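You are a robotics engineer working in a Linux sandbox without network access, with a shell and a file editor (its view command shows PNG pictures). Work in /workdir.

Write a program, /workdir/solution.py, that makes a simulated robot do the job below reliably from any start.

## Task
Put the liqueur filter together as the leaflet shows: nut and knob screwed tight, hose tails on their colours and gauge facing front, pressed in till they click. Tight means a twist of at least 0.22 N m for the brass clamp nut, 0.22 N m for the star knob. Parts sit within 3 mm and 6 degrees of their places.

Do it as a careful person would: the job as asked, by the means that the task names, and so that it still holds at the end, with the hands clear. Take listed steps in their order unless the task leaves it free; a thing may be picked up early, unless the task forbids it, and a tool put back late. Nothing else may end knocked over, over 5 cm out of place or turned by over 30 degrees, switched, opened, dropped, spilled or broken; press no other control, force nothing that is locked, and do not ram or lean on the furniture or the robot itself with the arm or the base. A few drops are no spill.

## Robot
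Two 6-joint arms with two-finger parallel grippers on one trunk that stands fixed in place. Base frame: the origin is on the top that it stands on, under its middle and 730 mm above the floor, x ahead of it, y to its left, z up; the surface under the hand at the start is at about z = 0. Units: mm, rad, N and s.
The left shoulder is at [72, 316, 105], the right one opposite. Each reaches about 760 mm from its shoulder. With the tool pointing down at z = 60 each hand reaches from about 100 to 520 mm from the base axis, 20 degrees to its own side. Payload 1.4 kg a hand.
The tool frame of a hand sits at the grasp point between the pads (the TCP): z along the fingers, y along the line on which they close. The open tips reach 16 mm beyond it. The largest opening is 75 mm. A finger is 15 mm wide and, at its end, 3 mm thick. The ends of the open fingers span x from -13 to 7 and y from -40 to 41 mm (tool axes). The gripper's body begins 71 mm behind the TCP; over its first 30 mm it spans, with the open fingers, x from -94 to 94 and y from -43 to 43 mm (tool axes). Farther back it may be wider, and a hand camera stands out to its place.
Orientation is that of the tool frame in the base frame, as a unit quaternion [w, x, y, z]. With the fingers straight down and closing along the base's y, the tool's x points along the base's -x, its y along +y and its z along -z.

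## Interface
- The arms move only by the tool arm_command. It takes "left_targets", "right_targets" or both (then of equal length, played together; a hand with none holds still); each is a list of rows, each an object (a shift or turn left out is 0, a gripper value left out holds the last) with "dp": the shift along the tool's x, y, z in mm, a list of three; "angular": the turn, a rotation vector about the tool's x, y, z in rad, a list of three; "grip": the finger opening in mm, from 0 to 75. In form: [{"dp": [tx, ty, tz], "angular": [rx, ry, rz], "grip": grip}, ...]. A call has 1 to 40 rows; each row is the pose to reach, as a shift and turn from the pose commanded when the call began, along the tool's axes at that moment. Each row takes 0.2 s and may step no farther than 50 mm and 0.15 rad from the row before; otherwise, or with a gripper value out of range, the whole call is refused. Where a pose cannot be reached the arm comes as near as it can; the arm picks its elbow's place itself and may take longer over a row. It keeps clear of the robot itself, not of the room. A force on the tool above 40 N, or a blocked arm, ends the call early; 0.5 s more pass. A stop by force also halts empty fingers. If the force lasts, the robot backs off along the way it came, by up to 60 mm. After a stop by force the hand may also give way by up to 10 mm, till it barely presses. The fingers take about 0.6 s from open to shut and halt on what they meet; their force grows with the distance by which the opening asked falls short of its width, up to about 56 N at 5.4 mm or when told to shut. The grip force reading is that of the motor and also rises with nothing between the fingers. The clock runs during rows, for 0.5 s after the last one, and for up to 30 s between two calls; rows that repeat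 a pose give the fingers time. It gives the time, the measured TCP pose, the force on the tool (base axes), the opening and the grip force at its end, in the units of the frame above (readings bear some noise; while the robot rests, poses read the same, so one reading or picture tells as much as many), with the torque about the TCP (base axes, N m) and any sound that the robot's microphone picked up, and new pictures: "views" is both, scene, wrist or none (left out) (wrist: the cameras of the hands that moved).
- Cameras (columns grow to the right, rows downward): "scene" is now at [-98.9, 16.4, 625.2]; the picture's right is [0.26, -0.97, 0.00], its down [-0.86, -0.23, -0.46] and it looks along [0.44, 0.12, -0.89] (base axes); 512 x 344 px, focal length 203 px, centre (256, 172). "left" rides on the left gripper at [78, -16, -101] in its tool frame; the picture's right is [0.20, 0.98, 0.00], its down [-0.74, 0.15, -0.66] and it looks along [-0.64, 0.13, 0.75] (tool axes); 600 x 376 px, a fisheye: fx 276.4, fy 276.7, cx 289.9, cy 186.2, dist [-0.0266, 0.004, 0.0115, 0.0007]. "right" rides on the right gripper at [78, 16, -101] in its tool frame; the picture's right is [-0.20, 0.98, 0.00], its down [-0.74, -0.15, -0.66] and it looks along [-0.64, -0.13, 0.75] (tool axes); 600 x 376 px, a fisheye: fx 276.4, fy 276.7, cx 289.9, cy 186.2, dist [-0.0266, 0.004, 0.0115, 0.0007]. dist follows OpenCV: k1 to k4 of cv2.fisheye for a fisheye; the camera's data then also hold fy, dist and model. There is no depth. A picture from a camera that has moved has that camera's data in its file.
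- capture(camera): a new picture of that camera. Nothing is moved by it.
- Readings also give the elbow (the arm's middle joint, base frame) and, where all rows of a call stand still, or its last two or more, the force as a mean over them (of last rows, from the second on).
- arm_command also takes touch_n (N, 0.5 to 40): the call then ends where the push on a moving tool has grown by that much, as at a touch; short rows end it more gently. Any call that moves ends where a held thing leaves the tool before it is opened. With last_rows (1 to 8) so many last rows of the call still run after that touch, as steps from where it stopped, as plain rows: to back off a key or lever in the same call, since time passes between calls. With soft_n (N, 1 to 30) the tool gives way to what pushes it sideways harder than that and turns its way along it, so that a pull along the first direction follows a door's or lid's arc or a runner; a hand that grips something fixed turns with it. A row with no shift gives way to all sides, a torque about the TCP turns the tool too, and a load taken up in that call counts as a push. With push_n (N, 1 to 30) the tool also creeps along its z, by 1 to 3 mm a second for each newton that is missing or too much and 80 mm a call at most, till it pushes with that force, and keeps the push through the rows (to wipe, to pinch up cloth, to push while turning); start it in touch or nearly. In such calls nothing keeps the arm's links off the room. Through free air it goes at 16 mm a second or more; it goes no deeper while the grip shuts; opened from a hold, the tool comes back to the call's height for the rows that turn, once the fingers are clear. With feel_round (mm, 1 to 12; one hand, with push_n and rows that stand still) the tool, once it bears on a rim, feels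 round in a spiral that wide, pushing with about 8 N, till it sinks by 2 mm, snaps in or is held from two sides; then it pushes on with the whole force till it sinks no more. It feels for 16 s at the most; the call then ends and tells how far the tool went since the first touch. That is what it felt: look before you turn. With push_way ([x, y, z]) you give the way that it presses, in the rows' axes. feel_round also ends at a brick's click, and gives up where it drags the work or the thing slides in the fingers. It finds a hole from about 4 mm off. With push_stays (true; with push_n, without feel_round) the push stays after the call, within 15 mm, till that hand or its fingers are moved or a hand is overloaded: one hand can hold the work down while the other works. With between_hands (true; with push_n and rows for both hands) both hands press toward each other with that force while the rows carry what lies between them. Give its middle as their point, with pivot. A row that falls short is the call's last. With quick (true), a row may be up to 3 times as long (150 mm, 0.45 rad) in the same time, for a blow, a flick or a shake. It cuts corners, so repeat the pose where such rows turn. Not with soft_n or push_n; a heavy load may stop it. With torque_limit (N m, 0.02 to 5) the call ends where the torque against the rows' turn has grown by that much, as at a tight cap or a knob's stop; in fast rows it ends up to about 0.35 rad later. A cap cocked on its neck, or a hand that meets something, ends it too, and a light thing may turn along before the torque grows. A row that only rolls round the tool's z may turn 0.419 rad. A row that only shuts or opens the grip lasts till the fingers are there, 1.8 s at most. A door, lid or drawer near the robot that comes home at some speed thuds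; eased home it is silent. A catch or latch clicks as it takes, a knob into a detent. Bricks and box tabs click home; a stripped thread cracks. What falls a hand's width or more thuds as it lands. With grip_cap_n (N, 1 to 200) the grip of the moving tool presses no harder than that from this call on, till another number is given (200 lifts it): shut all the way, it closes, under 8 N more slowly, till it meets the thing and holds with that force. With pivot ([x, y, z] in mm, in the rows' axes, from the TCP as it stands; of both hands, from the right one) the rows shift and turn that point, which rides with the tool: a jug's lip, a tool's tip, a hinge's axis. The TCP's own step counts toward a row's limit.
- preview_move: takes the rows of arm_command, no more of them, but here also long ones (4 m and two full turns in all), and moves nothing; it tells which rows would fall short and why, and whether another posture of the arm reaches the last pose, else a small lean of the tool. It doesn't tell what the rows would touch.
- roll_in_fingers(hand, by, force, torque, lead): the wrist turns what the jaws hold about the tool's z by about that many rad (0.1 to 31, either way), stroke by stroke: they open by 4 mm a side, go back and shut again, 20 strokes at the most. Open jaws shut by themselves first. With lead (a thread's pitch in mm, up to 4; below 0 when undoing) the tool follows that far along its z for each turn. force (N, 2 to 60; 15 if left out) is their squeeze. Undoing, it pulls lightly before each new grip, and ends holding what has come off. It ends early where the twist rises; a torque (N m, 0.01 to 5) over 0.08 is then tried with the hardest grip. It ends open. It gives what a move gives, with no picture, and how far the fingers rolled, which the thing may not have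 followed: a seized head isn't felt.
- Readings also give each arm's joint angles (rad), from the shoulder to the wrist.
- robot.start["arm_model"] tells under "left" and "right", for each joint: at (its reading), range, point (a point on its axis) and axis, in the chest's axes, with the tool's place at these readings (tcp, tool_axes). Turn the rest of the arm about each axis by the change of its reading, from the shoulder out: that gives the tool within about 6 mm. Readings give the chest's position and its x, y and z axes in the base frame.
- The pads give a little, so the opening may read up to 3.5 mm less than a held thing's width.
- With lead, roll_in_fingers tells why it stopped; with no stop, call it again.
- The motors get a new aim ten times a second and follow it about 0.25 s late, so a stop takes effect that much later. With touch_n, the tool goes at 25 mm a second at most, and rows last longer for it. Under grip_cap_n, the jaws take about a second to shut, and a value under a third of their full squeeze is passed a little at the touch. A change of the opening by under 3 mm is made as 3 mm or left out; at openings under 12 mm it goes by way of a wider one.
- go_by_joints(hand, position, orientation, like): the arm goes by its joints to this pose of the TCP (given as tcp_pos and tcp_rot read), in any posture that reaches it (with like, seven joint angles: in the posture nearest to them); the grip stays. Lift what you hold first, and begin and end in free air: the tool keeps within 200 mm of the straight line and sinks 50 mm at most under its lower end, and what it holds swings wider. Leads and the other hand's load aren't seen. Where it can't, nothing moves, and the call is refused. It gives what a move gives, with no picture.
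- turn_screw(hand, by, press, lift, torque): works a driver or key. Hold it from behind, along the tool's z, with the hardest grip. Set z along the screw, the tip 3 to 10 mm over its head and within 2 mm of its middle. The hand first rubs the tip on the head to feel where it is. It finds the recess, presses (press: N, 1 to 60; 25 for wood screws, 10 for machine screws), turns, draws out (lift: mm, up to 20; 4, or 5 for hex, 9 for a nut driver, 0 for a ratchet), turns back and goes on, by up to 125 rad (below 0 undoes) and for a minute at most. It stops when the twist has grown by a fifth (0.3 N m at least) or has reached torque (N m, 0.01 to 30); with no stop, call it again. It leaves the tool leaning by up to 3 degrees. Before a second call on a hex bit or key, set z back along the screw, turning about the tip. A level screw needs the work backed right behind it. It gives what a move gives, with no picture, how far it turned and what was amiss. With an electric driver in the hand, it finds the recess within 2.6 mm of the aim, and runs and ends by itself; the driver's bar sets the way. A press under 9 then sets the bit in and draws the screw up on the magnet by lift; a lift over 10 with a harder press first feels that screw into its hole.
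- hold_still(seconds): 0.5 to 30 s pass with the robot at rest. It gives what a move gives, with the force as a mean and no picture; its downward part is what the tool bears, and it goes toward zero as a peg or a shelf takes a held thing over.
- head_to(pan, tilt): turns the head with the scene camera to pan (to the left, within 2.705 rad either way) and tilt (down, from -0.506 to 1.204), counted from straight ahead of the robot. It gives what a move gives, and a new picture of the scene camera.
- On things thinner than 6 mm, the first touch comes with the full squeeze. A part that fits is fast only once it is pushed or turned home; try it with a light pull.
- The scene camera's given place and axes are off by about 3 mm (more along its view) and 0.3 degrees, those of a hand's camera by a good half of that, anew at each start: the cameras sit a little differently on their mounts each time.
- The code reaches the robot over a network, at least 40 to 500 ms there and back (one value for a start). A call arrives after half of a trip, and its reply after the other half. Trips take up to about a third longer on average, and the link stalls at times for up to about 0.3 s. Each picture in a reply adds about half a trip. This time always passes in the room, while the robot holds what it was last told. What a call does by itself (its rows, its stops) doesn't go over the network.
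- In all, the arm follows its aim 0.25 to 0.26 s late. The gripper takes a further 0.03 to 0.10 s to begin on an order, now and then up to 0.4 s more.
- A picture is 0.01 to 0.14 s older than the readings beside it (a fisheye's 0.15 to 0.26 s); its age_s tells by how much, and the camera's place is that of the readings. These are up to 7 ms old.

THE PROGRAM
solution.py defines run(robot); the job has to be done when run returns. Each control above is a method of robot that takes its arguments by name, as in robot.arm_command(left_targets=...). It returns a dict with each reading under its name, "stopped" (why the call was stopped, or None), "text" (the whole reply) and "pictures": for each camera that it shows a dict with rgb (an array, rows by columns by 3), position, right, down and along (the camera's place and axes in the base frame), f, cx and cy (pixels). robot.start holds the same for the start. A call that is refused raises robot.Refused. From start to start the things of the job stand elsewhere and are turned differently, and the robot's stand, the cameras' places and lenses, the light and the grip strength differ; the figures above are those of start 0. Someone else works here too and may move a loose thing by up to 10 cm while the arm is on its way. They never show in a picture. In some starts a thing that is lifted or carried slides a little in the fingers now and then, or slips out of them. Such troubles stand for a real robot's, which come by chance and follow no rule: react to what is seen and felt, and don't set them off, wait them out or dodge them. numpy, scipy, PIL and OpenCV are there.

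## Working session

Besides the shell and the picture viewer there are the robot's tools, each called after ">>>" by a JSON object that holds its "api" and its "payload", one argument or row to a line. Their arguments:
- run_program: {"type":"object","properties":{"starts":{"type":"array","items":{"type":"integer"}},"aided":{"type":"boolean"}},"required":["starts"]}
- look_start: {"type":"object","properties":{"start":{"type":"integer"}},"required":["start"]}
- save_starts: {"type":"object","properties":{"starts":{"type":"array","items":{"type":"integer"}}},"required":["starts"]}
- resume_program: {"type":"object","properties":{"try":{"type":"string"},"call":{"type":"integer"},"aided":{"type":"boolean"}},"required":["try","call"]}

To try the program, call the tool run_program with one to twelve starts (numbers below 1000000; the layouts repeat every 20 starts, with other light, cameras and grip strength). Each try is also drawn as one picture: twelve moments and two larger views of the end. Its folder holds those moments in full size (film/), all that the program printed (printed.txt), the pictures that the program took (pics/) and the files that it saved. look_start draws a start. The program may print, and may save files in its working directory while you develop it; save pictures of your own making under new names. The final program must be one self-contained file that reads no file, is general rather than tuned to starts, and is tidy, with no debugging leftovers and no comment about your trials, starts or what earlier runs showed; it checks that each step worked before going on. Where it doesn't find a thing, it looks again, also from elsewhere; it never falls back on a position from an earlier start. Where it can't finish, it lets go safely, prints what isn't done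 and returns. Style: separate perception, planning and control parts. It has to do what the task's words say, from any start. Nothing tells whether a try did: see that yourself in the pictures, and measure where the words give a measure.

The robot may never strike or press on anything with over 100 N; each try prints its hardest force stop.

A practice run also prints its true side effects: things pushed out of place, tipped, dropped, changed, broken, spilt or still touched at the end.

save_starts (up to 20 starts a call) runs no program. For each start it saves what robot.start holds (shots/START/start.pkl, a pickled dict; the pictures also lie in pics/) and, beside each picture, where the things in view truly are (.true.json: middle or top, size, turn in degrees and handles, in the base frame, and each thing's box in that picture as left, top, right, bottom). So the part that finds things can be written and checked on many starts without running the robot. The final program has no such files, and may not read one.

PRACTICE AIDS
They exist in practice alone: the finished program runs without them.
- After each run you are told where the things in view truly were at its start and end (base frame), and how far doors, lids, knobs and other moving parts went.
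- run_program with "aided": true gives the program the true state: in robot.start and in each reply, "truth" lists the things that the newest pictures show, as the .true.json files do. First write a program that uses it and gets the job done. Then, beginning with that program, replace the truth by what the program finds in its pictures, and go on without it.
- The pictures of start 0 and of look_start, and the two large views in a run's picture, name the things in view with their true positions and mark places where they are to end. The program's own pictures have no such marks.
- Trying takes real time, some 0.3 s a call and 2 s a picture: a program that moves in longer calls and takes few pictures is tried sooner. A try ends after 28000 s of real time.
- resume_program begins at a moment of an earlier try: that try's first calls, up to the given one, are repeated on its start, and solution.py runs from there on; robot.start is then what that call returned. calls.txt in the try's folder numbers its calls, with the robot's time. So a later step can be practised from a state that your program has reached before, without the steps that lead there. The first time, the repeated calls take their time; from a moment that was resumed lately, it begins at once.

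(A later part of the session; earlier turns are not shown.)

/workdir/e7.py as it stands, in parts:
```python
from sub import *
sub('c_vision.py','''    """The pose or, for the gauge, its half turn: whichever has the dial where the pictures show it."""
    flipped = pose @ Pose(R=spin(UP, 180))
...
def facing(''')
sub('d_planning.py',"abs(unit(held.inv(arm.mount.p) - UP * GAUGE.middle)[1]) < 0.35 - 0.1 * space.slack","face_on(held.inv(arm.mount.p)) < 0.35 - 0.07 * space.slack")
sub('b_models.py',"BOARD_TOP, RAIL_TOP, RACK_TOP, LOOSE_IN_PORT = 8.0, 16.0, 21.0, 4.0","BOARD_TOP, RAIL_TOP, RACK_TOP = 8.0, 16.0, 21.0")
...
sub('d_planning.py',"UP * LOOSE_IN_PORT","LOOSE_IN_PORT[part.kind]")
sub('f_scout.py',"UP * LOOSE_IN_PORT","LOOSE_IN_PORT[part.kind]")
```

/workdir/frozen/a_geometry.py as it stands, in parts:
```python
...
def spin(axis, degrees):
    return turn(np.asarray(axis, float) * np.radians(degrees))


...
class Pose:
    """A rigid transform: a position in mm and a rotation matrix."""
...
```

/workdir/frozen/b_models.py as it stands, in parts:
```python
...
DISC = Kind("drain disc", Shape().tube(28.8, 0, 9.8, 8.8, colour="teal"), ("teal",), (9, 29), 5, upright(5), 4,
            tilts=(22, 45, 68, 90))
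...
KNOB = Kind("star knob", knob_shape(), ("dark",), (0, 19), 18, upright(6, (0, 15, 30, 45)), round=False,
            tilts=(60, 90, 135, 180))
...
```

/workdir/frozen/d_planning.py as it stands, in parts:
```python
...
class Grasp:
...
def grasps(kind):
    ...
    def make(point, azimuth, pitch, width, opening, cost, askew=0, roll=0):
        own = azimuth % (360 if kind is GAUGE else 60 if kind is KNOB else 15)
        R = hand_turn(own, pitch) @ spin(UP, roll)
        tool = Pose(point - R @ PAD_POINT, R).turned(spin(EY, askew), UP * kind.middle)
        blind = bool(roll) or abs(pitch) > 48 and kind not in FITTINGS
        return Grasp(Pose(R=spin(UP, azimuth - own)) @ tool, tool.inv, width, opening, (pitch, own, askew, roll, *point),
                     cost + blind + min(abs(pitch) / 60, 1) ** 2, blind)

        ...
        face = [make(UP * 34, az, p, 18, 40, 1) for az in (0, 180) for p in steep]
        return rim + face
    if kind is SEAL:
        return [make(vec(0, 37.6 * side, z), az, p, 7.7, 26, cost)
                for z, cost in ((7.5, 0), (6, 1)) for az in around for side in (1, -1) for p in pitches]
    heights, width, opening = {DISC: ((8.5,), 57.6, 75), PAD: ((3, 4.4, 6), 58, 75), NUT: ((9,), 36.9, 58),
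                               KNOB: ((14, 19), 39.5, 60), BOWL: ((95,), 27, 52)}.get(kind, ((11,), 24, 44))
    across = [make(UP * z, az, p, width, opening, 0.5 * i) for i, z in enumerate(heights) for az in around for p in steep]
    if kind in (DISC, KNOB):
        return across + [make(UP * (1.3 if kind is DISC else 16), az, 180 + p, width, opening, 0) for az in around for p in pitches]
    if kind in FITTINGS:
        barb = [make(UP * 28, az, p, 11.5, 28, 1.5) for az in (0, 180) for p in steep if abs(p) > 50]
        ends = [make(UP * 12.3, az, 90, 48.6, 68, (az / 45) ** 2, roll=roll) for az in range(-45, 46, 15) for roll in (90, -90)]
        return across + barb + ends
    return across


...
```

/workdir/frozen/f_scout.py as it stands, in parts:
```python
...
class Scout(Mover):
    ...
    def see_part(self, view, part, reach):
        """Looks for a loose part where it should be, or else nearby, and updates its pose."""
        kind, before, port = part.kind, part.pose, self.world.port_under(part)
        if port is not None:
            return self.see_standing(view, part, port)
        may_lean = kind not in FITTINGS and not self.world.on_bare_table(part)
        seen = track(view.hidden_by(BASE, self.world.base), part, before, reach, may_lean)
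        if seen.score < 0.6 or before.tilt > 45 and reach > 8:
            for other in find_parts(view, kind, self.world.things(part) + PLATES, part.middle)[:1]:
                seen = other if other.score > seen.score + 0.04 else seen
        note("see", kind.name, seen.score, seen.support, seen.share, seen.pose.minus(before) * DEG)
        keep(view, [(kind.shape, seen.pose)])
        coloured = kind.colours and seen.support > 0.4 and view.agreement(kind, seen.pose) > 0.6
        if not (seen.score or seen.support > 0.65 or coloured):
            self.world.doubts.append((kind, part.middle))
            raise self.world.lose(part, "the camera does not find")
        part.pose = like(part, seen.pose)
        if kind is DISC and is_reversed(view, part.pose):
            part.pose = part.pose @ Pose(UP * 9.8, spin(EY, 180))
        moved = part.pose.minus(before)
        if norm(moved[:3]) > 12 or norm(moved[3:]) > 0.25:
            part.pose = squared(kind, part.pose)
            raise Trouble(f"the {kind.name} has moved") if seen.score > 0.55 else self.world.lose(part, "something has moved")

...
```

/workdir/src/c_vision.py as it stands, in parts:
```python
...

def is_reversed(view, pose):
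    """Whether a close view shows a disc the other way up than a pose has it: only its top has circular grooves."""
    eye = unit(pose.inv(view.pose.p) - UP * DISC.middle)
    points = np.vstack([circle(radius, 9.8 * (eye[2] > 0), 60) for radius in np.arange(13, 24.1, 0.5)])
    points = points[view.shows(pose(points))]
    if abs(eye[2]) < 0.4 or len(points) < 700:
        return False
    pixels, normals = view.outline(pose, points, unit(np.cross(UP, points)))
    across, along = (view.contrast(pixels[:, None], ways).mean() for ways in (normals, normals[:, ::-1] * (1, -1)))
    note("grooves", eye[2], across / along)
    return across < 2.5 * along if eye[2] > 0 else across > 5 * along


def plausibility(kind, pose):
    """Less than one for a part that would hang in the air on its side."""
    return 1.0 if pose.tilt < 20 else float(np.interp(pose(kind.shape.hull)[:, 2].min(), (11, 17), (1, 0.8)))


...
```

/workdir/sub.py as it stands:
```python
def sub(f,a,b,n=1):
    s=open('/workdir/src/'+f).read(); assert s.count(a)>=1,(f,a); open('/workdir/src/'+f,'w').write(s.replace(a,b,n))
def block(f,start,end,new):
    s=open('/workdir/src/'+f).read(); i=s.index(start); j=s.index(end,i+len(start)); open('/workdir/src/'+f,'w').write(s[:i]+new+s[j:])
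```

```bash
cd /workdir && cut -c1-190 runs/057_start374/log.txt | head -90
```

```text
    7 STEP 0 find the parts
    8 located 0.75 [362. -17.   0.] -87.69
   38 cal [('l', 0.76), ('l', 0.78), ('l', 0.76), ('r', 0.67), ('r', 0.72), ('r', 0.63)] 0
   38 errors [-0.  -0.  -0.1  2.8  0.5 -3.2] [12.8 -3.8 -2.5]
   38 errors [ 0.1 -0.2  0.1  2.5  2.8 -1.4] [ 9.3  8.  -2.3]
   70 boards [[(0.62, 340, 280), (0.55, 320, -280), (0.36, 356, 620)], [(0.78, 344, -284), (0.44, 368, 280), (0.36, 380, 624)]]
   94 cal [('l', 0.76), ('l', 0.78), ('l', 0.76), ('r', 0.67), ('r', 0.71), ('r', 0.63), ('l', 0.75), ('l', 0.81), ('l', 0.78), ('r', 0.7), ('r', 0.68), ('r', 0.67)] 8
   94 errors [ 0.2  0.1 -0.4  3.   0.2 -3. ] [13.8 -1.1 -2.2]
   94 errors [ 0.4 -0.  -0.1  2.5  2.6 -1.1] [ 9.5  6.5 -1.4] #0 #1 #2 #3 #4 #5 #6 #7 #8 #9 #10 #11 #12 #13 #14 #15 #16 #17 #18 #19
   94 rate seal [ 377.9 -224.8   20.9] 1 0.83 8
   94 found seal [(([ 376.8, -222.2,   15.8]), 0)]
   94 rate drain disc [243.  421.1  11.8] 13 0.86 3
   94 rate drain disc [431.1 202.5  10.7] 0 0.89 9
   94 rate drain disc [417.7 285.6   9.7] 0 0.84 6
   94 rate drain disc [440.9 377.6  11. ] 1 0.81 4
   94 found drain disc [(([430.3, 203.3,  12.9]), 0), (([242.9, 421. ,  12.1]), 13), (([417. , 284.7,  12.9]), 0), (([438.1, 376.9,  12.9]), 0)]
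   94 rate filter pad [342.8 282.4  17.8] 0 0.81 7
   94 rate filter pad [339.9 374.   17.7] 0 0.80 4
   94 rate filter pad [346.4 193.2  17.9] 0 0.83 9
   94 found filter pad [(([345.9, 192.3,  17.3]), 0), (([342.7, 282.4,  18. ]), 0), (([339.7, 372.4,  18.2]), 0)]
   94 rate clamp nut [267.6 280.8  15.7] 1 0.85 6
   94 found clamp nut [(([266.2, 281.2,  15. ]), 0)]
   94 rate star knob [274.3 204.5  21.8] 3 0.72 9
   94 rate star knob [276.9 215.3  14.7] 0 0.71 9
   94 rate star knob [ 269.7 -371.2   18.8] 2 0.00 3
   94 rate star knob [  83.3 -207.7   16.8] 9 0.09 3
   94 found star knob [(([274.9, 204.4,  21.4]), 0)]
   94 rate bowl [ 453.7 -410.4   51.9] 7 0.53 5
   94 rate bowl [ 439.3 -400.3   54.5] 5 0.53 5
   94 rate bowl [ 501.7 -191.8   54.5] 12 0.07 9
   94 rate bowl [369.6 199.   55.8] 11 0.10 11
   94 rate bowl [242.4 234.5  52.1] 11 0.06 8
   94 rate bowl [387.4 173.8  64.4] 8 0.03 10
   94 found bowl [(([ 430.5, -398.2,   60.6]), 0)]
  124 rate bowl [ 433.9 -400.3   63.2] 1 0.56 8
  124 rate bowl [ 453.7 -410.4   51.9] 7 0.45 7
  124 rate bowl [ 501.7 -191.8   54.5] 12 0.20 11
  124 rate bowl [369.6 199.   55.8] 11 0.10 11
  124 rate bowl [242.4 234.5  52.1] 11 0.06 8
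  124 rate bowl [387.4 173.8  64.4] 8 0.03 10
  124 found bowl [(([ 434.4, -400.6,   62. ]), 0)]
  124 rate blue tail [ 264.1 -212.2   28.1] 1 0.74 10
  124 found blue tail [(([ 261.5, -212.7,   33. ]), 0)]
  124 rate yellow tail [ 263.4 -290.5   32. ] 2 0.53 6
  124 rate yellow tail [ 258.6 -279.6   33.6] 0 0.75 6
  124 found yellow tail [(([ 258.8, -279.5,   33. ]), 0)]
  124 rate gauge [ 262.4 -355.8   38.2] 1 0.74 4
  124 rate gauge [ 95.1 259.8  22.3] 88 0.00 2
  124 rate gauge [ 97.1 285.9  26.9] 85 0.45 2
  124 rate gauge [302.5 -42.9  43.9] 7 0.24 8
  124 rate gauge [  73.2 -207.6   18.9] 75 0.15 2
  124 rate gauge [ 319.2 -130.6   22.6] 84 0.00 8
  124 found gauge [(([ 257.4, -349.5,   44.6]), 0)]
  124 boards [[(0.96, 340, 284), (0.71, 320, -280), (0.34, 160, 616)], [(1.0, 344, -284), (0.77, 364, 284), (0.36, 188, 620)]]
  124 STEP 1 draw the base near
  124 spot [361.  -13.4   0. ] -87.76 [-190.    0.    0.] 31.73
  158 base 0.74 0.83 719 [0.4 2.1 0.9 0.2 0.4 0.1] #20
  175 haul [-9.  0.  0.] [16.2 -3.6  3.   1.5 -0.9 -4.7] 15.40 [16.4, -0.5, -7.4]
  178 haul [-13.9   1.1   0. ] [ 6.7  2.9  3.   1.7 -0.3 -2.3] 15.40 [15.3, -0.4, -6.4]
  180 haul [-15.9   0.3   0. ] [ 2.4  2.4  3.   1.4  0.2 -1.7] 15.40 [16.0, 1.2, -5.9]
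  183 haul [-16.6  -0.5   0. ] [ 1.5  1.6  2.9  1.2  0.4 -1.9] 15.40 [15.0, -0.5, -4.5]
  185 haul [-17.  -1.   0.] [ 1.9  1.1  3.2  1.3  0.6 -2. ] 15.40 [14.7, 0.3, -3.6]
  187 haul [-17.6  -1.3   0. ] [ 1.2  1.2  3.4  1.4  0.6 -2.3] 15.40 [16.7, -1.4, -2.1]
  200 located 0.78 [172.5 -14.8   0.1] -89.30
  200 spot [172.5 -14.8   0. ] -89.30 [0. 0. 0.] 0.00
  204 STEP 2 wrong
  204 plan drain disc [242.9 421.   12.1] left 10.56 (140, 0, 0, 0, (0.0), (0.0), (1.3)) 75 table
  230 see drain disc 0.89 0.83 1.00 [ 1.9  0.3  2.2 -0.3 -0.4  0.1] #21
  230 grooves -0.96 31.550219
  235 see drain disc 0.93 0.90 1.00 [ 0.4  0.9  1.2 -0.  -0.4  0.1] #22
  235 grooves -0.98 32.511547
  240 at [ 1.4 -0.3  0.4  0.  -0.3 -0.1]
  242 width 53.10 29.20
  244 load 0.87 0.87 [ 3.6 -0.1  2.4 -0.1  0.1 -0.1] #23
  250 load 0.90 0.87 [-0.3  0.1  0.4 -0.1  0.2 -0. ] #24
  263    TRUE let go drain disc [-2.3  0.4 -0.5] tilt 90 yaw -102 [-11.0, 65.0]
  263 see drain disc 0.91 0.87 1.00 [ 2.   0.4  0.1  2.3 -0.4  0.1] #25
  263 grooves -0.97 7.4200735
  263 plan drain disc [411.3  39.1  27.4] right 1.40 (-40, 0, 0, 0, (0.0), (0.0), (8.5)) 75 direct
  277 see drain disc 0.86 0.83 1.00 [-0.   4.8 -1.3 -6.2  1.2 -3. ] #26
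  277 grooves 0.99 5.1706424
  282 see drain disc 0.86 0.83 1.00 [-0.9 -0.9  1.   2.  -0.3  1.6] #27
  282 grooves 0.97 11.841882
  288 at [-0.3 -0.7 -1.3  0.   0.3  0. ]
  290 width 53.00 29.50
  292 load 0.86 0.81 [ 0.7 -0.1 -0.7  0.3 -0.2  0.3] #28
  298 load 0.84 0.83 [ 0.3  0.1 -0.6 -0.2 -0.3 -0.1] #29
  312    TRUE let go drain disc [-2.3 -1.9 -9.1] tilt 180 yaw -63 [0.0, 10.0]
  312 see drain disc 0.87 0.80 1.00 [ 0.1 -0.1 -4.2 -0.7  0.7  0. ] #30
  312 grooves 0.99 12.421227
```

```bash
cd /workdir && cut -c1-170 runs/057_start374/log.txt | sed -n 90,160p; sed -n 1,200p devrun.py
```

```text
  312 grooves 0.99 12.421227
  312 STEP 3 right
  312 plan drain disc [401.5  12.9   9.9] left 0.19 (10, 0, 0, 0, (0.0), (0.0), (8.5)) 75 direct
  325 see drain disc 0.95 0.93 1.00 [-1.9 -2.  -5.4 -0.   0.   0. ] #31
  325 grooves 0.85 29.14869
  331 see drain disc 0.90 0.85 1.00 [ 0.4 -0.3  1.   0.   0.1 -0. ] #32
  331 grooves 0.78 31.412926
  336 at [ 0.3  0.3  1.4  0.2 -0.1  0.1]
  338 width 52.80 28.50
  340 load 0.80 0.84 [ 0.3 -0.  -0.4  0.2 -0.  -0. ] #33
  346 load 0.84 0.84 [ 0.1 -0.1 -0.4  0.2 -0.2 -0. ] #34
  346 base 0.74 0.62 487 [-0.8  4.1  2.5 -0.2  0.5  0.2] #35
  351 load 0.78 0.84 [-0.1  0.   0.1  0.1 -0.  -0. ] #36
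  351 base 0.75 0.61 476 [-1.  -0.6  2.7 -0.2  0.6 -0. ] #37
  351 off [ 1.8  1.3 -1.7  0.5 -0.   0.1]
  355 load 0.80 0.84 [ 0. -0.  0.  0. -0. -0.] #38
  355 base 0.74 0.62 479 [-0.1 -0.1  2.5 -0.5  0.6 -0.1] #39
  355 off [ 0.4 -0.6  0.1  0.3 -0.   0.2]
  355    TRUE lined drain disc [  1.  -1. 175.] tilt 180 yaw -98 [170.0, 180.0]
  360 load 0.80 0.84 [-0.   0.   0.1  0.   0.1 -0. ] #40
  360 down 150.45 0.28 1.01 [0.2, 0.9, -1.4]
  382 load 0.77 0.84 [ 0.1 -0.1 -0.2  0.1  0.1 -0. ] #41
  382 down 90.40 -0.49 1.00 [-0.7, 0.6, -1.0]
  386    TRUE let go drain disc [-0. -1. 92.] tilt 180 yaw -98 [87.0, 97.0]
  386 base 0.75 0.65 499 [ 0.8 -0.4  2.3 -0.4  0.6  0. ] #42
  386 seated 0.89 0.73 1.00 [ 0.2 -0.9 -0.1  0.  -0.2  0.2] #43
  386 STEP 4 wrong
  402 see star knob 0.00 0.76 1.00 [ 1.8  4.   2.2  0.   0.  -2.6] #44
  407 see star knob 0.66 0.73 1.00 [ 0.7 -1.8  1.1  0.  -0.   0.9] #45
  412 at [-0.8 -0.7 -1.4 -0.2  0.3 -0.2]
  414 width 39.00 26.90
  416 load 0.68 0.96 [ 1.2 -0.1  0.4  0.4  1.9 -0.6] #46
  425 load 0.71 0.98 [-1.1 -0.1  0.3 -0.3 -0.7  0.3] #47
  443    TRUE let go star knob [ -5.1 212.2  -1.6] tilt 0 yaw 175 [8.0, 34.0]
  443 see star knob 0.77 0.81 1.00 [ -3.2  -3.6  -1.9   9.6 -10.4  -0.1] #48
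  443 TROUBLE wrong CRASH Traceback (most recent call last):
  File "/workdir/frozen/g_job.py", line 412, in attempt
    action()
    ~~~~~~^^
  File "/workdir/frozen/devrun.py", line 164, in turn
    move=P.direct(part,goal) or P.relay(part,goal); job.take(move); job.put_down(move.arm,move.goal,*job.refuges(move.arm))
                                                    ~~~~~~~~^^^^^^
  File "/workdir/frozen/g_job.py", line 70, in take
    arm = move.arm
          ^^^^^^^^
AttributeError: 'NoneType' object has no attribute 'arm'

  462 located 0.79 [172.5 -14.8   0.1] -89.32
  462 TROUBLE wrong CRASH Traceback (most recent call last):
  File "/workdir/frozen/g_job.py", line 412, in attempt
    action()
    ~~~~~~^^
  File "/workdir/frozen/devrun.py", line 164, in turn
    move=P.direct(part,goal) or P.relay(part,goal); job.take(move); job.put_down(move.arm,move.goal,*job.refuges(move.arm))
                                                    ~~~~~~~~^^^^^^
  File "/workdir/frozen/g_job.py", line 70, in take
    arm = move.arm
          ^^^^^^^^
AttributeError: 'NoneType' object has no attribute 'arm'

  477 located 0.79 [172.5 -14.8   0.1] -89.32
  477 TROUBLE wrong CRASH Traceback (most recent call last):
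  File "/workdir/frozen/g_job.py", line 412, in attempt
    action()
    ~~~~~~^^
  File "/workdir/frozen/devrun.py", line 164, in turn
    move=P.direct(part,goal) or P.relay(part,goal); job.take(move); job.put_down(move.arm,move.goal,*job.refuges(move.arm))
                                                    ~~~~~~~~^^^^^^
  File "/workdir/frozen/g_job.py", line 70, in take
    arm = move.arm
          ^^^^^^^^
"""Development wrapper: notes, kept pictures, checkpoints, truth comparisons."""
import sys,builtins,pickle,time,traceback,os; HERE=os.path.dirname(os.path.abspath(__file__)); sys.path.insert(0,HERE if HERE.endswith("frozen") else "/workdir/src")
import numpy as np,cv2
np.set_printoptions(precision=1,suppress=True,linewidth=200)
LOG=[]; KEPT=[]; CLOCK=[None]; TRUTH={}; STOP=[None]
def note(*a):
    t=CLOCK[0].readings['t'] if CLOCK[0] else 0
    LOG.append('%5.0f '%t+' '.join('%.2f'%x if isinstance(x,float) else str(x) for x in a).replace('array','').replace('np.float64',''))
def keep(v,items=(),tag=''):
    P=dict(v.picture); P['rgb']=cv2.imencode('.png',P['rgb'])[1]
    KEPT.append((len(LOG),tag,P,(v.pose.p,v.pose.R),[v.project(p(v.visible_edges(s,p)[0])) for s,p in items],
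                 dict(tool=v.tool,angles=v.angles,items=[(SHN.get(id(s)),p) for s,p in items],blockers=[(SHN.get(id(s),HANDW.get(id(s))),p) for s,p in v.blockers],truth=TRUTH.get('last'))))
    if LOG: LOG[-1]+=' #%d'%(len(KEPT)-1)
builtins.TB=traceback.format_exc; builtins.note=note; builtins.keep=keep; builtins.DEG=np.array([1,1,1,57.3,57.3,57.3])
from g_job import *
import c_vision,e_control,b_models
NAMES={'bowl seal':SEAL,'drain disc':DISC,'filter pad':PAD,'brass clamp nut':NUT,'star knob':KNOB,'filter bowl':BOWL,'blue hose tail':BLUE,'yellow hose tail':YELLOW,'pressure gauge':GAUGE}
RN={v:k for k,v in NAMES.items()}
SHN={id(k.shape):k.name for k in KINDS}; SHN.update({id(BASE):'base',id(NECK):'neck'}); HANDW={}
_hs=e_control.hand_shape
def hs(h,w):
    s=_hs(h,w); HANDW[id(s)]=(h,w); return s
e_control.hand_shape=hs
def shape_of(n): return hs(*n) if isinstance(n,tuple) else {'base':BASE,'neck':NECK,**{k.name:k.shape for k in KINDS}}[n]
def kept_view(K):
    P=dict(K[2]); P['rgb']=cv2.imdecode(P['rgb'],1); X=K[5]
    return View(P,Pose(*K[3]),[(shape_of(n),p) for n,p in X['blockers']],X['tool'])
TRACE=[]; _call=Link.call
class TooLong(BaseException): pass
LIMIT=[2500]
def traced(self,name,**k):
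    if self.readings['t']>LIMIT[0] or sum('TROUBLE' in l for l in LOG[max(i for i,l in enumerate(['STEP']+LOG) if 'STEP' in l):])>=5: raise TooLong()
    r=_call(self,name,**k); h=k.get('hand') or ('left' if 'left_targets' in k else 'right' if 'right_targets' in k else None)
    if r.get('truth') and r.get('pictures'):
        TRUTH['last']=r['truth']
        for x in r['truth']:
            if x['name']=='filter base': TRUTH['base']=x
    if h:
        odd={a:b for a,b in r.items() if not a.startswith(('left_','right_','chest','head')) and 'allow a turn' not in a and a not in('t','text','pictures','truth','stopped')}
        TRACE.append('%d %.1f %s %s n%d %s -> p%s w%.1f g%.0f F%s T%s %s %s'%(len(TRACE),r['t'],name[:4],h[0],len(k.get(h+'_targets',[])),{a:b for a,b in k.items() if 'targets' not in a and a not in('hand','like','position','orientation','views')} or '',np.array(r[h+'_tcp_pos']),r[h+'_grip_width'],r[h+'_grip_force'],np.array(r[h+'_ft_force']),r[h+'_wrist_torque'],r['stopped'] or '',odd or ''))
        if r['stopped'] and 'torque_limit' not in k: note('STOPPED',r['stopped'][:150])
        if r.get('heard'): note('HEARD',r['heard'])
    else: TRACE.append('%d %s'%(len(TRACE),name))
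    return r
Link.call=traced
def true_of(kind,near):
    xs=[x for x in TRUTH.get('last',[]) if x['name']==RN[kind]]
    return min(xs,key=lambda x:norm(vec(*x['centre'])-near),default=None)
def tell(tag,kind,middle,ref=None):
    x=true_of(kind,middle)
    if x and 'base' in TRUTH:
        b=TRUTH['base']; B=Pose(flat(b['centre']),spin(UP,b['yaw'])); c=vec(*x['centre'])
        note('   TRUE',tag,kind.name,(c-middle) if ref is None else B.inv(c)-ref*[1,1,0],'tilt',x.get('tilt'),'yaw',round(wrap(x['yaw']-b['yaw'])),x.get('foot_top_z'))
_lu=Job.line_up
def lu(self,arm,seat,*a,**k):
    r=_lu(self,arm,seat,*a,**k); tell('lined',arm.load.kind,arm.pose(arm.load.middle),seat.p); return r
Job.line_up=lu
_lg=Job.let_go
def lg(self,arm,pose,mounted):
    part=arm.load; r=_lg(self,arm,pose,mounted); tell('let go',part.kind,part.middle,self.world.base.inv(pose.p) if mounted else None); return r
Job.let_go=lg
def checkpoint(job,name):
    pk=lambda p:p and (p.kind.name,p.pose,p.mounted); w=job.world
    st={k:v for k,v in job.link.start.items() if k not in('truth','pictures')}; st['pictures']={h:{k:v for k,v in p.items() if k!='rgb'} for h,p in job.link.start['pictures'].items()}
    CKS[name]=pickle.dumps((st,{k:v for k,v in job.link.readings.items() if k not in('truth','pictures')},[{k:(pk(v) if k=='load' else v) for k,v in vars(a).items() if k not in('link','other')} for a in job.arms],
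        dict(base=w.base,parts=[pk(p) for p in w.parts],boards=[(s is BOWL_BOARD,p) for s,p in w.boards],earlier=job.earlier and (job.earlier.picture,job.earlier.outlines))))
CKS={}
def dump_kept():
    for i in range(0,len(KEPT),60): pickle.dump(KEPT[i:i+60],open('kept%s.pkl'%('%02d'%(i//60) if i else ''),'wb'))
def load_kept(d):
    import glob
    return [k for f in sorted(glob.glob(d+'/kept*.pkl')) for k in pickle.load(open(f,'rb'))]
def restore(robot,path,index):
    st,rd,A,W=pickle.loads(pickle.load(open(path+'/cks.pkl','rb'))[index]); up=lambda p:p and Part([k for k in KINDS if k.name==p[0]][0],p[1],p[2])
    class R: start=st
    job=Job(R); job.link.readings.update(rd)
    if robot: job.link.robot=robot; job.link.readings.update(robot.start)
    for a,d in zip(job.arms,A): vars(a).update(d); a.load=up(a.load)
    w=job.world; w.base=W['base']; w.parts=[up(p) for p in W['parts']]; w.add_boards([(BOWL_BOARD if b else DISC_BOARD,p) for b,p in W['boards']])
    if W.get('earlier'): P,o=W['earlier']; job.earlier=View(P,camera_pose(P)); job.earlier.outlines=o
    return job
def ghost(job):
    w=job.world
    for k,z in ((BOWL,BOWL_SEAT),(KNOB,KNOB_SEAT)): w.parts.append(Part(k,w.base@Pose(UP*z),True))
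def main(robot,path=None,first=0,last=99,skip=()):
    job=restore(robot,path,first) if path else Job(robot); CLOCK[0]=job.link; t0=time.process_time(); said=builtins.print; builtins.print=lambda *a,**k:None; out='done'
    try:
        if not path: job.raise_arms()
        for i,(name,action) in enumerate(job.steps()):
            if i in skip:
                if i==14: ghost(job)
            elif first<=i<=last:
                checkpoint(job,i); note('STEP',i,name,'t=%.1f'%job.link.readings['t'])
                if not job.attempt(name,action):
                    out='FAILED '+name
                    if i<15: break
        checkpoint(job,last+1); note('END','t=%.1f'%job.link.readings['t'])
        if last==99: job.finish()
    except TooLong: out='CUT'; checkpoint(job,50)
    except Exception: note('CRASH',traceback.format_exc()); out='CRASH'
    builtins.print=said
    open('trace.txt','w').write('\n'.join(TRACE)+'\n'); open('log.txt','w').write('\n'.join(LOG)+'\n'); pickle.dump(CKS,open('cks.pkl','wb')); dump_kept(); print(out,'cpu %.0f'%(time.process_time()-t0))
def drops(robot,names,seed=0):
    job=Job(robot); CLOCK[0]=job.link; said=builtins.print; builtins.print=lambda *a,**k:None; res=[]
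    rng=np.random.default_rng(int(abs(robot.start['left_tcp_pos'][0])*100)+seed); w=job.world
    try:
        job.raise_arms(); job.TRIES=4
        for i,(name,action) in enumerate(job.steps()[:2]): note('STEP',i,name); job.attempt(name,action)
        for i,n in enumerate(names.split()):
            kind=globals()[n]; goal={BOWL:rod_goal(BOWL_SEAT,4),KNOB:rod_goal(KNOB_SEAT,THREAD_TRAVEL,70),NUT:rod_goal(NUT_SEAT+10,6),SEAL:rod_goal(DECK,32)}.get(kind) or (port_goal(kind) if kind in FITTINGS else stack_goal(kind,52))
            got=[]; checkpoint(job,2+i); note('STEP',2+i,n,'t=%.1f'%job.link.readings['t'])
            if not job.attempt('fetch '+n,lambda:got.append(job.fetch(kind,goal))): res.append(n+':nofetch'); continue
            arm,way=got[0]; u=rng.uniform(.3,.85); top=(w.base@way.seat).shifted(UP*goal.entry)@arm.load.pose.inv; start=arm.pose.p
            job.park(arm.other); mid=Pose(flat(start+(top.p-start)*u)+UP*(start[2]+(max(top.p[2],170)-start[2])*min(1,u+.3)),top.R)
            q=arm.joints(mid,0)
            if q is None or Space(w,arm).gap(q,arm.width,arm.load)<10: q=raised(arm,arm.joints(top,-.02),top.p[2]+12)
            try: job.travel(arm,q,picture=False)
            except Trouble as e: note('travel',e)
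            if arm.load:
                q2=arm.q+[0,0,0,rng.uniform(-.45,.1),rng.uniform(-.2,.2),0]; arm.follow([np.clip(q2,arm.chain.low+.1,arm.chain.high-.1)],25)
                q3=arm.q+[.07*np.sign(cross(arm.pose.p-arm.chain.foot,top.p-arm.pose.p)[2]),0,0,0,0,0]; arm.follow([q3],20,grip=opened(arm.held_width))
            job.link.call('hold_still',seconds=1.5); job.recover(Trouble('dropped'))
            for x in TRUTH['last']:
                if x['name']==RN[kind] and all(norm(p.middle-vec(*x['centre']))>12 for p in w.parts): note('   TRUE fell',n,x['centre'],'tilt',x.get('tilt'))
            others=w.loose(kind); held=[]
            def again():
                if kind in job.last_seen or job.missing(kind)>0: job.search(kind,job.last_seen.pop(kind,None))
                mine=[p for p in w.loose(kind) if p not in others]
                if not mine and not any(a.load for a in job.arms): raise Trouble('not found')
                was=w.loose; w.loose=lambda k:[p for p in was(k) if p not in others]
                try: held.append(job.fetch(kind,goal))
                finally: del w.loose
            ok=job.attempt('again '+n,again); res.append(n+(':ok' if ok else ':FAIL'))
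            if ok:
                arm=held[0][0]; tell('held',kind,arm.pose(arm.load.middle)); job.attempt('down '+n,lambda:arm.load and job.put_down(arm,*job.refuges(arm)))
            else:
                job.finish()
        job.finish(); note('END','t=%.1f'%job.link.readings['t'])
    except BaseException: note('CRASH',traceback.format_exc())
    builtins.print=said
    open('trace.txt','w').write('\n'.join(TRACE)+'\n'); open('log.txt','w').write('\n'.join(LOG)+'\n'); pickle.dump(CKS,open('cks.pkl','wb')); dump_kept(); print(' '.join(res))

def flips(robot,names):
    import f_scout
    job=Job(robot); CLOCK[0]=job.link; said=builtins.print; builtins.print=lambda *a,**k:None; res=[]; w=job.world
    try:
        job.raise_arms(); job.TRIES=4
        for i,(name,action) in enumerate(job.steps()[:2]): note('STEP',i,name); job.attempt(name,action)
        if 'DISC' in names:
            discs=sorted(w.loose(DISC),key=lambda p:abs(norm(p.middle-job.arms[0].chain.foot)-260)); others=discs[1:]; was=w.loose; w.loose=lambda k:[p for p in was(k) if p not in others]
            discs[0].pose=discs[0].pose@Pose(UP*9.8,spin(EY,180)); real=f_scout.is_reversed; f_scout.is_reversed=lambda v,p:real(v,p) and False
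            def wrong():
                arm,_=job.fetch(DISC,stack_goal(DISC,52)); job.put_down(arm,*job.refuges(arm))
            checkpoint(job,2); note('STEP',2,'wrong'); res.append(job.attempt('wrong',wrong)); f_scout.is_reversed=real
            checkpoint(job,3); note('STEP',3,'right'); res.append(job.attempt('right',lambda:job.stack(DISC,STACK_HEIGHTS[0]))); del w.loose
        if 'KNOB' in names:
            def turn():
                for _ in range(4):
                    for arm in job.arms:
                        if arm.load: job.put_down(arm,*job.refuges(arm))
                    job.search(KNOB,job.last_seen.pop(KNOB,None)); part=w.loose(KNOB)[0]
                    if part.pose.tilt>150: return
                    goal=Goal(table_seats(w,job.arms,part,[SIDEWAYS if part.pose.tilt<45 else spin(EY,170)]),30,on_base=False); P=Planner(w,job.arms,[])
                    move=P.direct(part,goal) or P.relay(part,goal); job.take(move); job.put_down(move.arm,move.goal,*job.refuges(move.arm))
            checkpoint(job,4); note('STEP',4,'wrong'); res.append(job.attempt('wrong',turn))
            def right():
                arm,_=job.fetch(KNOB,rod_goal(KNOB_SEAT,THREAD_TRAVEL,70)); job.put_down(arm,*job.refuges(arm))
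            checkpoint(job,5); note('STEP',5,'right'); res.append(job.attempt('right',right))
        job.finish(); note('END','t=%.1f'%job.link.readings['t'])
    except BaseException: note('CRASH',traceback.format_exc())
    builtins.print=said
    open('trace.txt','w').write('\n'.join(TRACE)+'\n'); open('log.txt','w').write('\n'.join(LOG)+'\n'); pickle.dump(CKS,open('cks.pkl','wb')); dump_kept(); print(res)
```

```bash
cd /workdir && python3 show.py 057s374:41,43,44,48 2 600; ls runs/057_start374 runs/057_start374/film | head -40
```

```text
runs/057_start374:
calls.txt
cks.pkl
film
film.png
kept.pkl
log.txt
pics
printed.txt
solution.py
trace.txt

runs/057_start374/film:
00_0s.png
01_20s.png
02_44s.png
03_70s.png
04_94s.png
05_177s.png
06_200s.png
07_255s.png
08_320s.png
09_407s.png
10_477s.png
11_557s.png
```

View /workdir/v/a.png

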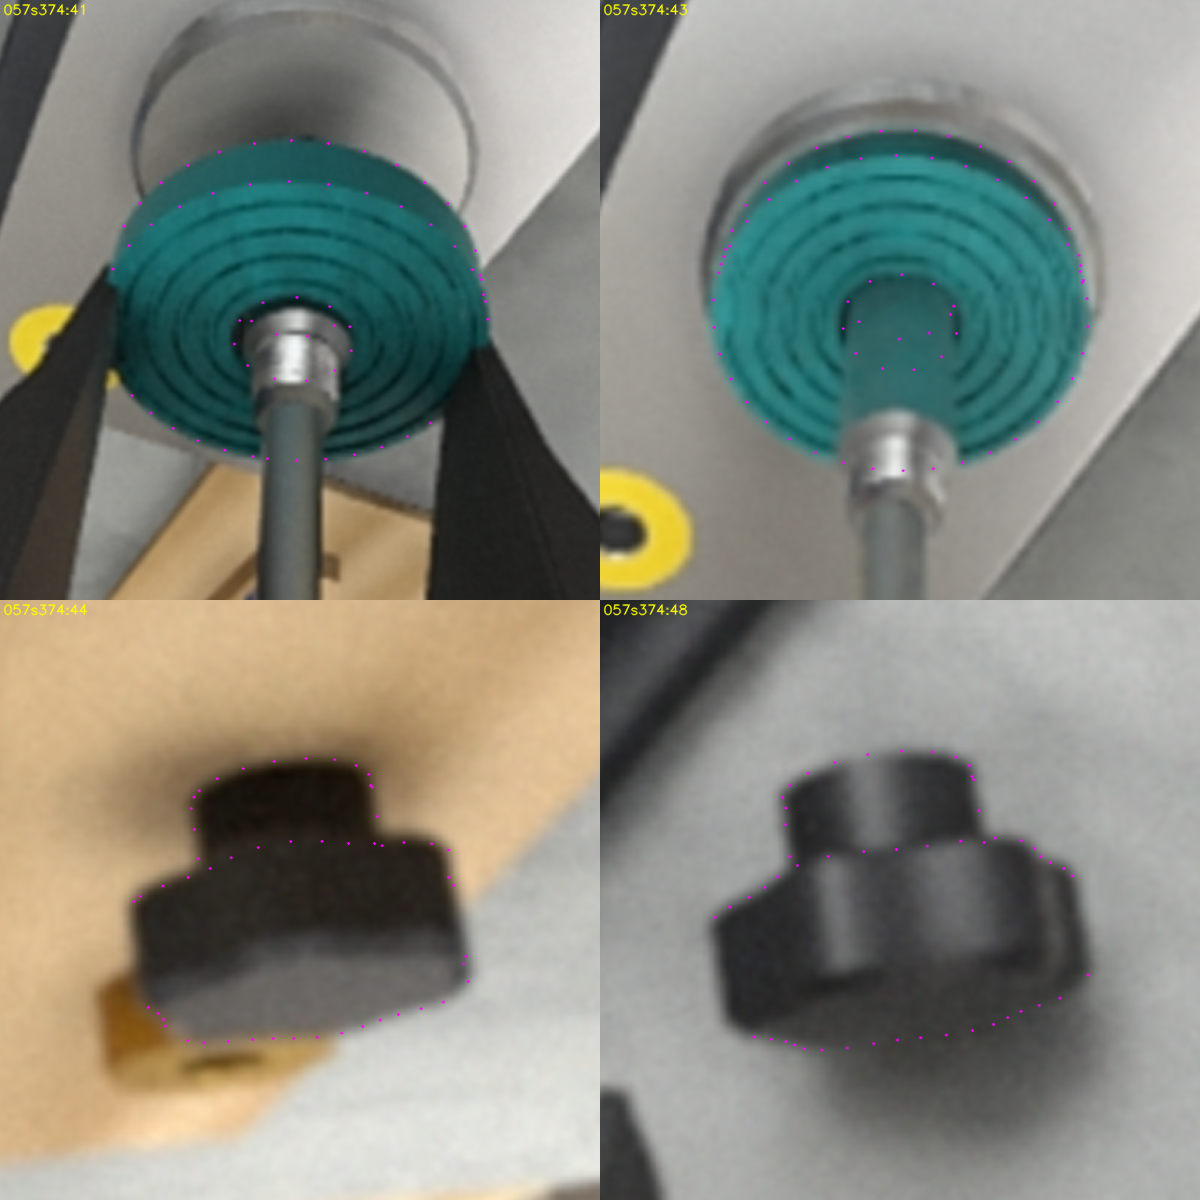

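```bash
cd /workdir && python3 - <<'E'
from sub import *
block('c_vision.py','def is_reversed(view, pose):','def plausibility(kind, pose):','')
sub('f_scout.py','''        if kind is DISC and is_reversed(view, part.pose):
            part.pose = part.pose @ Pose(UP * 9.8, spin(EY, 180))
''','')
sub('d_planning.py','''    if kind in (DISC, KNOB):
        return across + [make(UP * (1.3 if kind is DISC else 16), az''','''    if kind is KNOB:
        return across + [make(UP * 16, az''')
E
cat sub.py; sed -n 335,348p src/c_vision.py; grep -n "kind is KNOB" src/d_planning.py
```

```text
def sub(f,a,b,n=1):
    s=open('/workdir/src/'+f).read(); assert s.count(a)>=1,(f,a); open('/workdir/src/'+f,'w').write(s.replace(a,b,n))
def block(f,start,end,new):
    s=open('/workdir/src/'+f).read(); i=s.index(start); j=s.index(end,i+len(start)); open('/workdir/src/'+f,'w').write(s[:i]+new+s[j:])
def facing(views, kind, pose):
    """The pose or, for the gauge, its half turn: whichever has the dial where views of its front or back show it."""
    flipped = pose @ Pose(R=spin(UP, 180))
    views = [view for view in views if kind is GAUGE and face_on(pose.inv(view.pose.p)) > 0.24]
    lead = sum(view.agreement(kind, flipped) - view.agreement(kind, pose) for view in views)
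    return flipped if lead > 0.15 else pose


def plausibility(kind, pose):
    """Less than one for a part that would hang in the air on its side."""
    return 1.0 if pose.tilt < 20 else float(np.interp(pose(kind.shape.hull)[:, 2].min(), (11, 17), (1, 0.8)))


def refit(view, kind, pose, sigma, reach=6, axes=np.eye(3)):
324:        own = azimuth % (360 if kind is GAUGE else 60 if kind is KNOB else 15)
344:    if kind is KNOB:
```

```bash
cd /workdir && sed -n 1,300p src/d_planning.py
```

```text
from c_vision import *
# ======================================================================================
# Planning
# ======================================================================================


class Trouble(Exception):
    """A step did not work out as planned."""


class NoWay(Trouble):
    """An arm cannot get to a place."""


class Lost(Trouble):
    """A part has to be looked for anew, first near a place."""

    def __init__(self, message, kind, place):
        super().__init__(message)
        self.kind, self.place = kind, place


class World:
    """What is known of the table: the base, the parts that are not in a hand, the boards and their fixtures."""

    def __init__(self):
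        self.base, self.parts, self.boards, self.fixtures = None, [], [], list(PLATES)
        self.wall, self.doubts = -430.0, []

    def things(self, without=None):
        things = [(part.kind.shape, part.pose) for part in self.parts if part is not without]
        return things + ([(BASE, self.base)] if self.base else [])

    def loose(self, kind):
        return [part for part in self.parts if part.kind is kind and not part.mounted]

    def mounted(self, kind):
        return [part for part in self.parts if part.kind is kind and part.mounted]

    def on_rod(self, pose):
        return norm(flat(pose.p - self.base.p)) < 15 and pose.p[2] < ROD_TOP + 5

    def port_under(self, part):
        """The port in which a fitting stands, or None."""
        ports = PORTS.values() if part.kind in FITTINGS and part.pose.tilt < 15 else ()
        return next((port for port in ports if norm(part.pose.p - self.base(port + LOOSE_IN_PORT[part.kind])) < 12), None)

    def within(self, place, margin=0.0):
        """Whether a place is on the work table, as far as the boards tell where that is."""
        sides = [pose.p[1] for _, pose in self.boards] if len(self.boards) == 2 else (-460, 380)
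        return place[0] > -60 and min(sides) - 300 + margin < place[1] < max(sides) + 300 - margin

    def lose(self, part, why):
        """Forgets a part whose pose is in doubt. Gives the trouble that tells of it."""
        self.parts.remove(part)
        return Lost(f"{why} the {part.kind.name}", part.kind, part.middle)

    def add_boards(self, boards):
        self.boards, self.fixtures = boards, list(PLATES)
        for shape, pose in boards:
            self.wall = min(self.wall, pose.p[1] - 255)
            if shape is BOWL_BOARD:
                self.fixtures += [(fixture, pose @ place) for fixture, place in BOARD_FIXTURES]

    def move_base(self, pose):
        """Takes note that the base, with all that is mounted on it or stands in a port, is at a pose."""
        pose = Pose(flat(pose.p), spin(UP, pose.yaw))
        for part in self.parts:
            if part.mounted or self.port_under(part) is not None:
                part.pose = pose @ self.base.inv @ part.pose
        self.base = pose

    def grounded(self, part):
        """A part's pose, lifted if it was seen lower than what it lies on."""
        points = part.pose(part.kind.shape.hull)
        return part.pose.shifted(UP * max((self.floor(points) - points[:, 2]).max(), 0))

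    def on_bare_table(self, part):
        """Whether no board and no other thing is near enough for a part to lean on it."""
        points = part.pose(part.kind.shape.hull)
        others = self.things(part) + self.fixtures
        return not self.floor(points, 10).any() and all(shape.gap(at.inv(points)) > 6 for shape, at in others)

    def assembly(self):
        """The base's shape with the mounted parts as solids that hide some of it."""
        shape = copy(BASE)
        shape.solids = BASE.solids + [Solid((self.base.inv @ part.pose)(solid.points))
                                      for part in self.parts if part.mounted for solid in part.kind.shape.solids]
        return shape

    def floor(self, points, margin=3.0):
        """The height of the table or the board under each point."""
        heights = np.zeros(len(points))
        for shape, pose in self.boards:
            heights[shape.distance(pose.inv(points * [1, 1, 0] + UP * 4)) < margin] = BOARD_TOP
        return heights


def hand_turn(azimuth, pitch):
    """The tool's axes with level jaws and the fingers leaning toward the azimuth by the pitch."""
    return spin(UP, azimuth) @ spin(EY, -pitch) @ DOWN


def radial_pose(arm, azimuth, reach, height, pitch, roll=0):
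    return Pose(arm.chain.foot + spin(UP, azimuth) @ vec(reach, 0, height), hand_turn(azimuth, pitch) @ spin(UP, roll))


def straight(arm, start, goal, spare=-0.02):
    """Joint waypoints for a straight move, or None if a part of it is out of reach."""
    step = goal.minus(start)
    count = int(max(norm(step[:3]) / 12, norm(step[3:]) / 0.06)) + 1
    path = [arm.chain.solve(start.stepped(step * (i + 1) / count)) for i in range(count)]
    return None if any(q is None or arm.room(q) < spare for q in path) else path


def raised(arm, q, height):
    """The posture lifted to a height; the fingers lean outward where the wrist can bend no further."""
    pose = arm.chain.pose(q)
    if pose.p[2] >= height:
        return q
    for inward in range(0, 200, 20):
        place = pose.p + UP * (height - pose.p[2]) - unit(flat(pose.p) - arm.chain.foot) * inward
        lifted = arm.chain.solve(Pose(place, pose.R))
        if lifted is not None:
            return np.clip(lifted, arm.chain.low + arm.offset + 0.03, arm.chain.high + arm.offset - 0.03)
    return q


def beads(a, b, radius, count):
    """A row of spheres (x, y, z, radius) that stands for a link."""
    return np.c_[np.linspace(a, b, count), np.full(count, radius)]


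def link_spheres(tool, joints):
    """Spheres for an arm's stand and upper arm, and for the rest of it."""
    foot = joints[0] * [1, 1, 0]
    lower = [beads(foot + (-5, -62, 58), foot + (-5, 62, 58), 42, 3), beads(foot + UP * 104, joints[1], 48, 2),
             beads(joints[1], joints[2], 36, 7)]
    upper = [beads(joints[2], joints[3], 36, 7), beads(joints[4], joints[4], 40, 1),
             beads(tool((-55, 0, -240)), tool((-44, 0, -80)), 58, 4), beads(tool((75, 0, -110)), tool((0, 0, -25)), 40, 3)]
    return np.vstack(lower), np.vstack(upper)


def arm_outlines(arm):
    """Sets of points that cover an arm in a picture."""
    globe, (tool, joints, _) = unit(corners(*[(-1, 0, 1)] * 3)), arm.chain.frames(arm.q)
    links = [sphere[:3] + 1.1 * sphere[3] * globe for sphere in np.vstack(link_spheres(tool, joints))[3:]]
    return links + [tool(1.15 * hand_body(arm.hand, 75).hull)]


HEAD_POST = np.vstack([beads(vec(0, 0, 0), vec(0, 0, 20), 56, 2), beads(vec(0, 0, 40), vec(-90, 0, 640), 37, 16)])


class Space:
    """Tells how much room one arm has, with its load, among the things and the rest of the robot.

    The slack, from 0 to 1, gives up the safety margins. Plans are made without it and carried out with it.
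    """

    FREE, TRAVEL_HEIGHT, BACK, ARMS_APART, OFF_OWN_STAND = 18.0, 55.0, 470.0, 40.0, 14.0
    REAR = {"left": -190.0, "right": -70.0}
    SCATTER = vec(0.25, 0.25, 0.3, 0.4, 0.4, 0.5)

    def __init__(self, world, arm, without=None, other_parked=False, slack=0.0):
        self.world, self.arm, self.slack = world, arm, slack
        self.margin, self.floor_margin = 2.5 - 4 * slack, 0.6 - 2 * slack
        other = arm.other.chain.frames(arm.other.parking if other_parked else arm.other.q)
        things = world.things(without) + world.fixtures
        self.points = np.vstack([pose(shape.skin) for shape, pose in things])
        self.tree = cKDTree(self.points)
        self.spheres = np.vstack([HEAD_POST, np.vstack(link_spheres(*other[:2])) + (0, 0, 0, self.ARMS_APART)])
        self.back = max([self.BACK] + [part.pose.p[0] + 45 for part in world.parts])

    def joints(self, tool):
        """The posture for a pose, if the fingers point downward and close about level and the elbow is bent."""
        if tool.axis[2] < 0.1 * self.slack - 0.4 and abs(tool.R[2, 1]) < 0.3 + 0.1 * self.slack:
            q = self.arm.joints(tool, 0.04 - 0.04 * self.slack)
            return q if q is not None and q[2] > 0.72 - 0.17 * self.slack else None

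    def self_gap(self, q, width, load=None):
        """The least clearance from the rest of the robot, from the room's walls and from its door."""
        tool, joints, _ = self.arm.chain.frames(q)
        body = hand_body(self.arm.hand, round(width))
        (lower, upper), bulk = link_spheres(tool, joints), tool(body.bulk)
        spheres = np.vstack([self.spheres, lower[:-2] + (0, 0, 0, self.OFF_OWN_STAND)])
        links, hull = np.vstack([lower[5:], upper[:8]]), tool(body.hull)
        apart = np.linalg.norm(links[:, None, :3] - self.spheres[:, :3], axis=-1) - self.spheres[:, 3] - links[:, 3:]
        gaps = [body.distance(tool.inv(spheres[:, :3])) - spheres[:, 3], apart,
                links[:, 1] - links[:, 3] - self.world.wall, hull[:, 1] - self.world.wall,
                hull[:, 0] - self.REAR[self.arm.hand], self.back + 0.5 * hull[:, 2] - hull[:, 0],
                bulk[:, 2] - 4 - 1.8 * self.world.floor(bulk)]
        if load:
            gaps.append(load.kind.shape.distance((tool @ load.pose).inv(spheres[:, :3])) - spheres[:, 3])
        return min(gap.min() for gap in gaps)

    def gap(self, q, width, load=None):
        """The least clearance in a posture, up to 30 mm."""
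        tool = self.arm.chain.pose(q)
        near = self.points[self.tree.query_ball_point(tool((-10, 0, -70)), 165, return_sorted=False)]
        gap = min(self.self_gap(q, width, load), hand_body(self.arm.hand, round(width)).gap(tool.inv(near)))
        if load:
            held, shape = tool @ load.pose, load.kind.shape
            near = self.points[self.tree.query_ball_point(held(shape.ball[0]), shape.ball[1] + 30)]
            gap = min(gap, shape.gap(held.inv(near)))
        return gap

    def over_floor(self, tool, width, bed=0.0):
        """How far the fingers are above the table, the board or some other bed."""
        soles = tool(hand_body(self.arm.hand, round(width)).soles)
        return (soles[:, 2] - np.maximum(self.world.floor(soles, 5 - 3 * self.slack), bed)).min()

    def lowest(self, q, width, load):
        tool = self.arm.chain.pose(q)
        points = tool(hand_body(self.arm.hand, round(width)).hull)
        points = np.vstack([points, (tool @ load.pose)(load.kind.shape.hull)]) if load else points
        return tool.p, points[:, 2].min()

    def stations(self, q, width, load):
        """Postures through which the arm may get away from one, or get to it."""
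        arm, pose = self.arm, self.arm.chain.pose(q)
        stations = [raised(arm, q, height) for height in (90, 140, 190, 240, 300) if height > pose.p[2] + 15]
        if self.gap(q, width, load) < self.FREE + 5:
            ways = [-pose.axis * 50, UP * 30, UP * 60] + [spin(UP, pose.yaw + 90 * i) @ vec(45, 0, 10) for i in range(4)]
            exits = [e for e in (arm.joints(pose.shifted(way)) for way in ways) if e is not None]
            stations += exits + [raised(arm, e, 230) for e in exits]
        azimuth = heading(pose.p - arm.chain.foot)
        tucks = [arm.joints(radial_pose(arm, azimuth, *rest)) for rest in ((250, 215, 22), (270, 310, 48))]
        return stations + [tuck for tuck in tucks if tuck is not None]

    def way_out(self, width, distance):
        """Joint waypoints by which the open hand best leaves what it has let go."""
        arm, pose, options = self.arm, self.arm.pose, []
        for i, way in enumerate((-pose.axis, unit(UP - pose.axis), UP, unit(flat(-pose.axis) + UP * 0.4))):
            path = straight(arm, pose, pose.shifted(way * distance))
            if path:
                options.append((min(4, *(self.gap(q, width) for q in path)) - 0.2 * i, path))
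        path = np.linspace(arm.q, raised(arm, arm.q, pose.p[2] + distance), 6)[1:]
        options.append((min(4, *(self.gap(q, width) for q in path)) - 1, path))
        return max(options, key=lambda option: option[0])[1]

    def route(self, start, goal, width, load=None):
        """The postures between which the arm gets safely to the goal by turning its joints evenly.

        If no way is found, more postures are tried and less room is asked for.
        """
        nodes = np.array([start, goal] + self.stations(start, width, load) + self.stations(goal, width, load))
        ends = [(self.gap(q, width, load), *self.lowest(q, width, load)) for q in (start, goal)]

        def clear(care, q):
            place, low = self.lowest(q, width, load)
            need = min([self.FREE * care] + [gap - 1.5 / care + care * max(norm(place - p) - 40, 0) / 4 for gap, p, _ in ends])
            level = min([self.TRAVEL_HEIGHT] + [z - 2 + care * norm(flat(place - p)) * 0.7 for _, p, z in ends])
            return low >= level and self.gap(q, width, load) >= need

        @lru_cache(maxsize=None)
        def passable(care, a, b):
            postures = np.linspace(nodes[a], nodes[b], int(lengths[a, b] / 14) + 3)
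            return all(clear(care, q) for q in postures[np.argsort(np.arange(len(postures)) * 0.618 % 1)[::-1]])

        random = np.random.default_rng(0)
        for extra, care in ((0, 1), (25, 1), (25, 0.6), (40, 0.35)):
            samples = nodes[random.integers(len(nodes), size=8 * extra)] + random.normal(size=(8 * extra, 6)) * self.SCATTER * care
            free = (q for q in samples if self.arm.room(q) > 0.03 and clear(care, q))
            nodes = np.vstack([nodes, *islice(free, extra)])
            lengths = np.linalg.norm((nodes[:, None] - nodes) * [350, 300, 300, 220, 170, 110], axis=-1)
            order = shortest_way(lengths + 25, partial(passable, care))
            if order:
                return nodes[order]
        raise NoWay("there is no free way for the arm")


def shortest_way(costs, passable):
    """The cheapest way from node 0 to node 1, or None. A leg is only checked once it lies on the way."""
    for _ in range(250):
        total, before = dijkstra(costs, indices=1, return_predecessors=True)
        if not np.isfinite(total[0]):
            return None
        order = [0]
        while order[-1] != 1:
            order.append(before[order[-1]])
        blocked = next((leg for leg in zip(order, order[1:]) if not passable(*leg)), None)
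        if blocked is None:
            return order
        costs[blocked] = costs[blocked[::-1]] = np.inf


def parking(world, arm):
    """A posture that keeps the arm high and out of the other one's way."""
    postures = [arm.joints(radial_pose(arm, arm.side * azimuth, 230, 205, 19)) for azimuth in (45, 25, 0)]
    return next((q for q in postures if Space(world, arm).self_gap(q, 75) > 20), postures[-1])


def shortfall(value, enough):
    return max(0.0, 1 - value / enough) ** 2


def posture_cost(arm, q):
    """Favours postures away from the joints' ends, with a well bent elbow and with little roll."""
    return 2 * shortfall(arm.room(q), 0.15) + 3 * shortfall(q[2] - 0.5, 0.7) + 0.12 * (q[5] ** 2 + 2 * (q[4] - np.pi / 2) ** 2)
```

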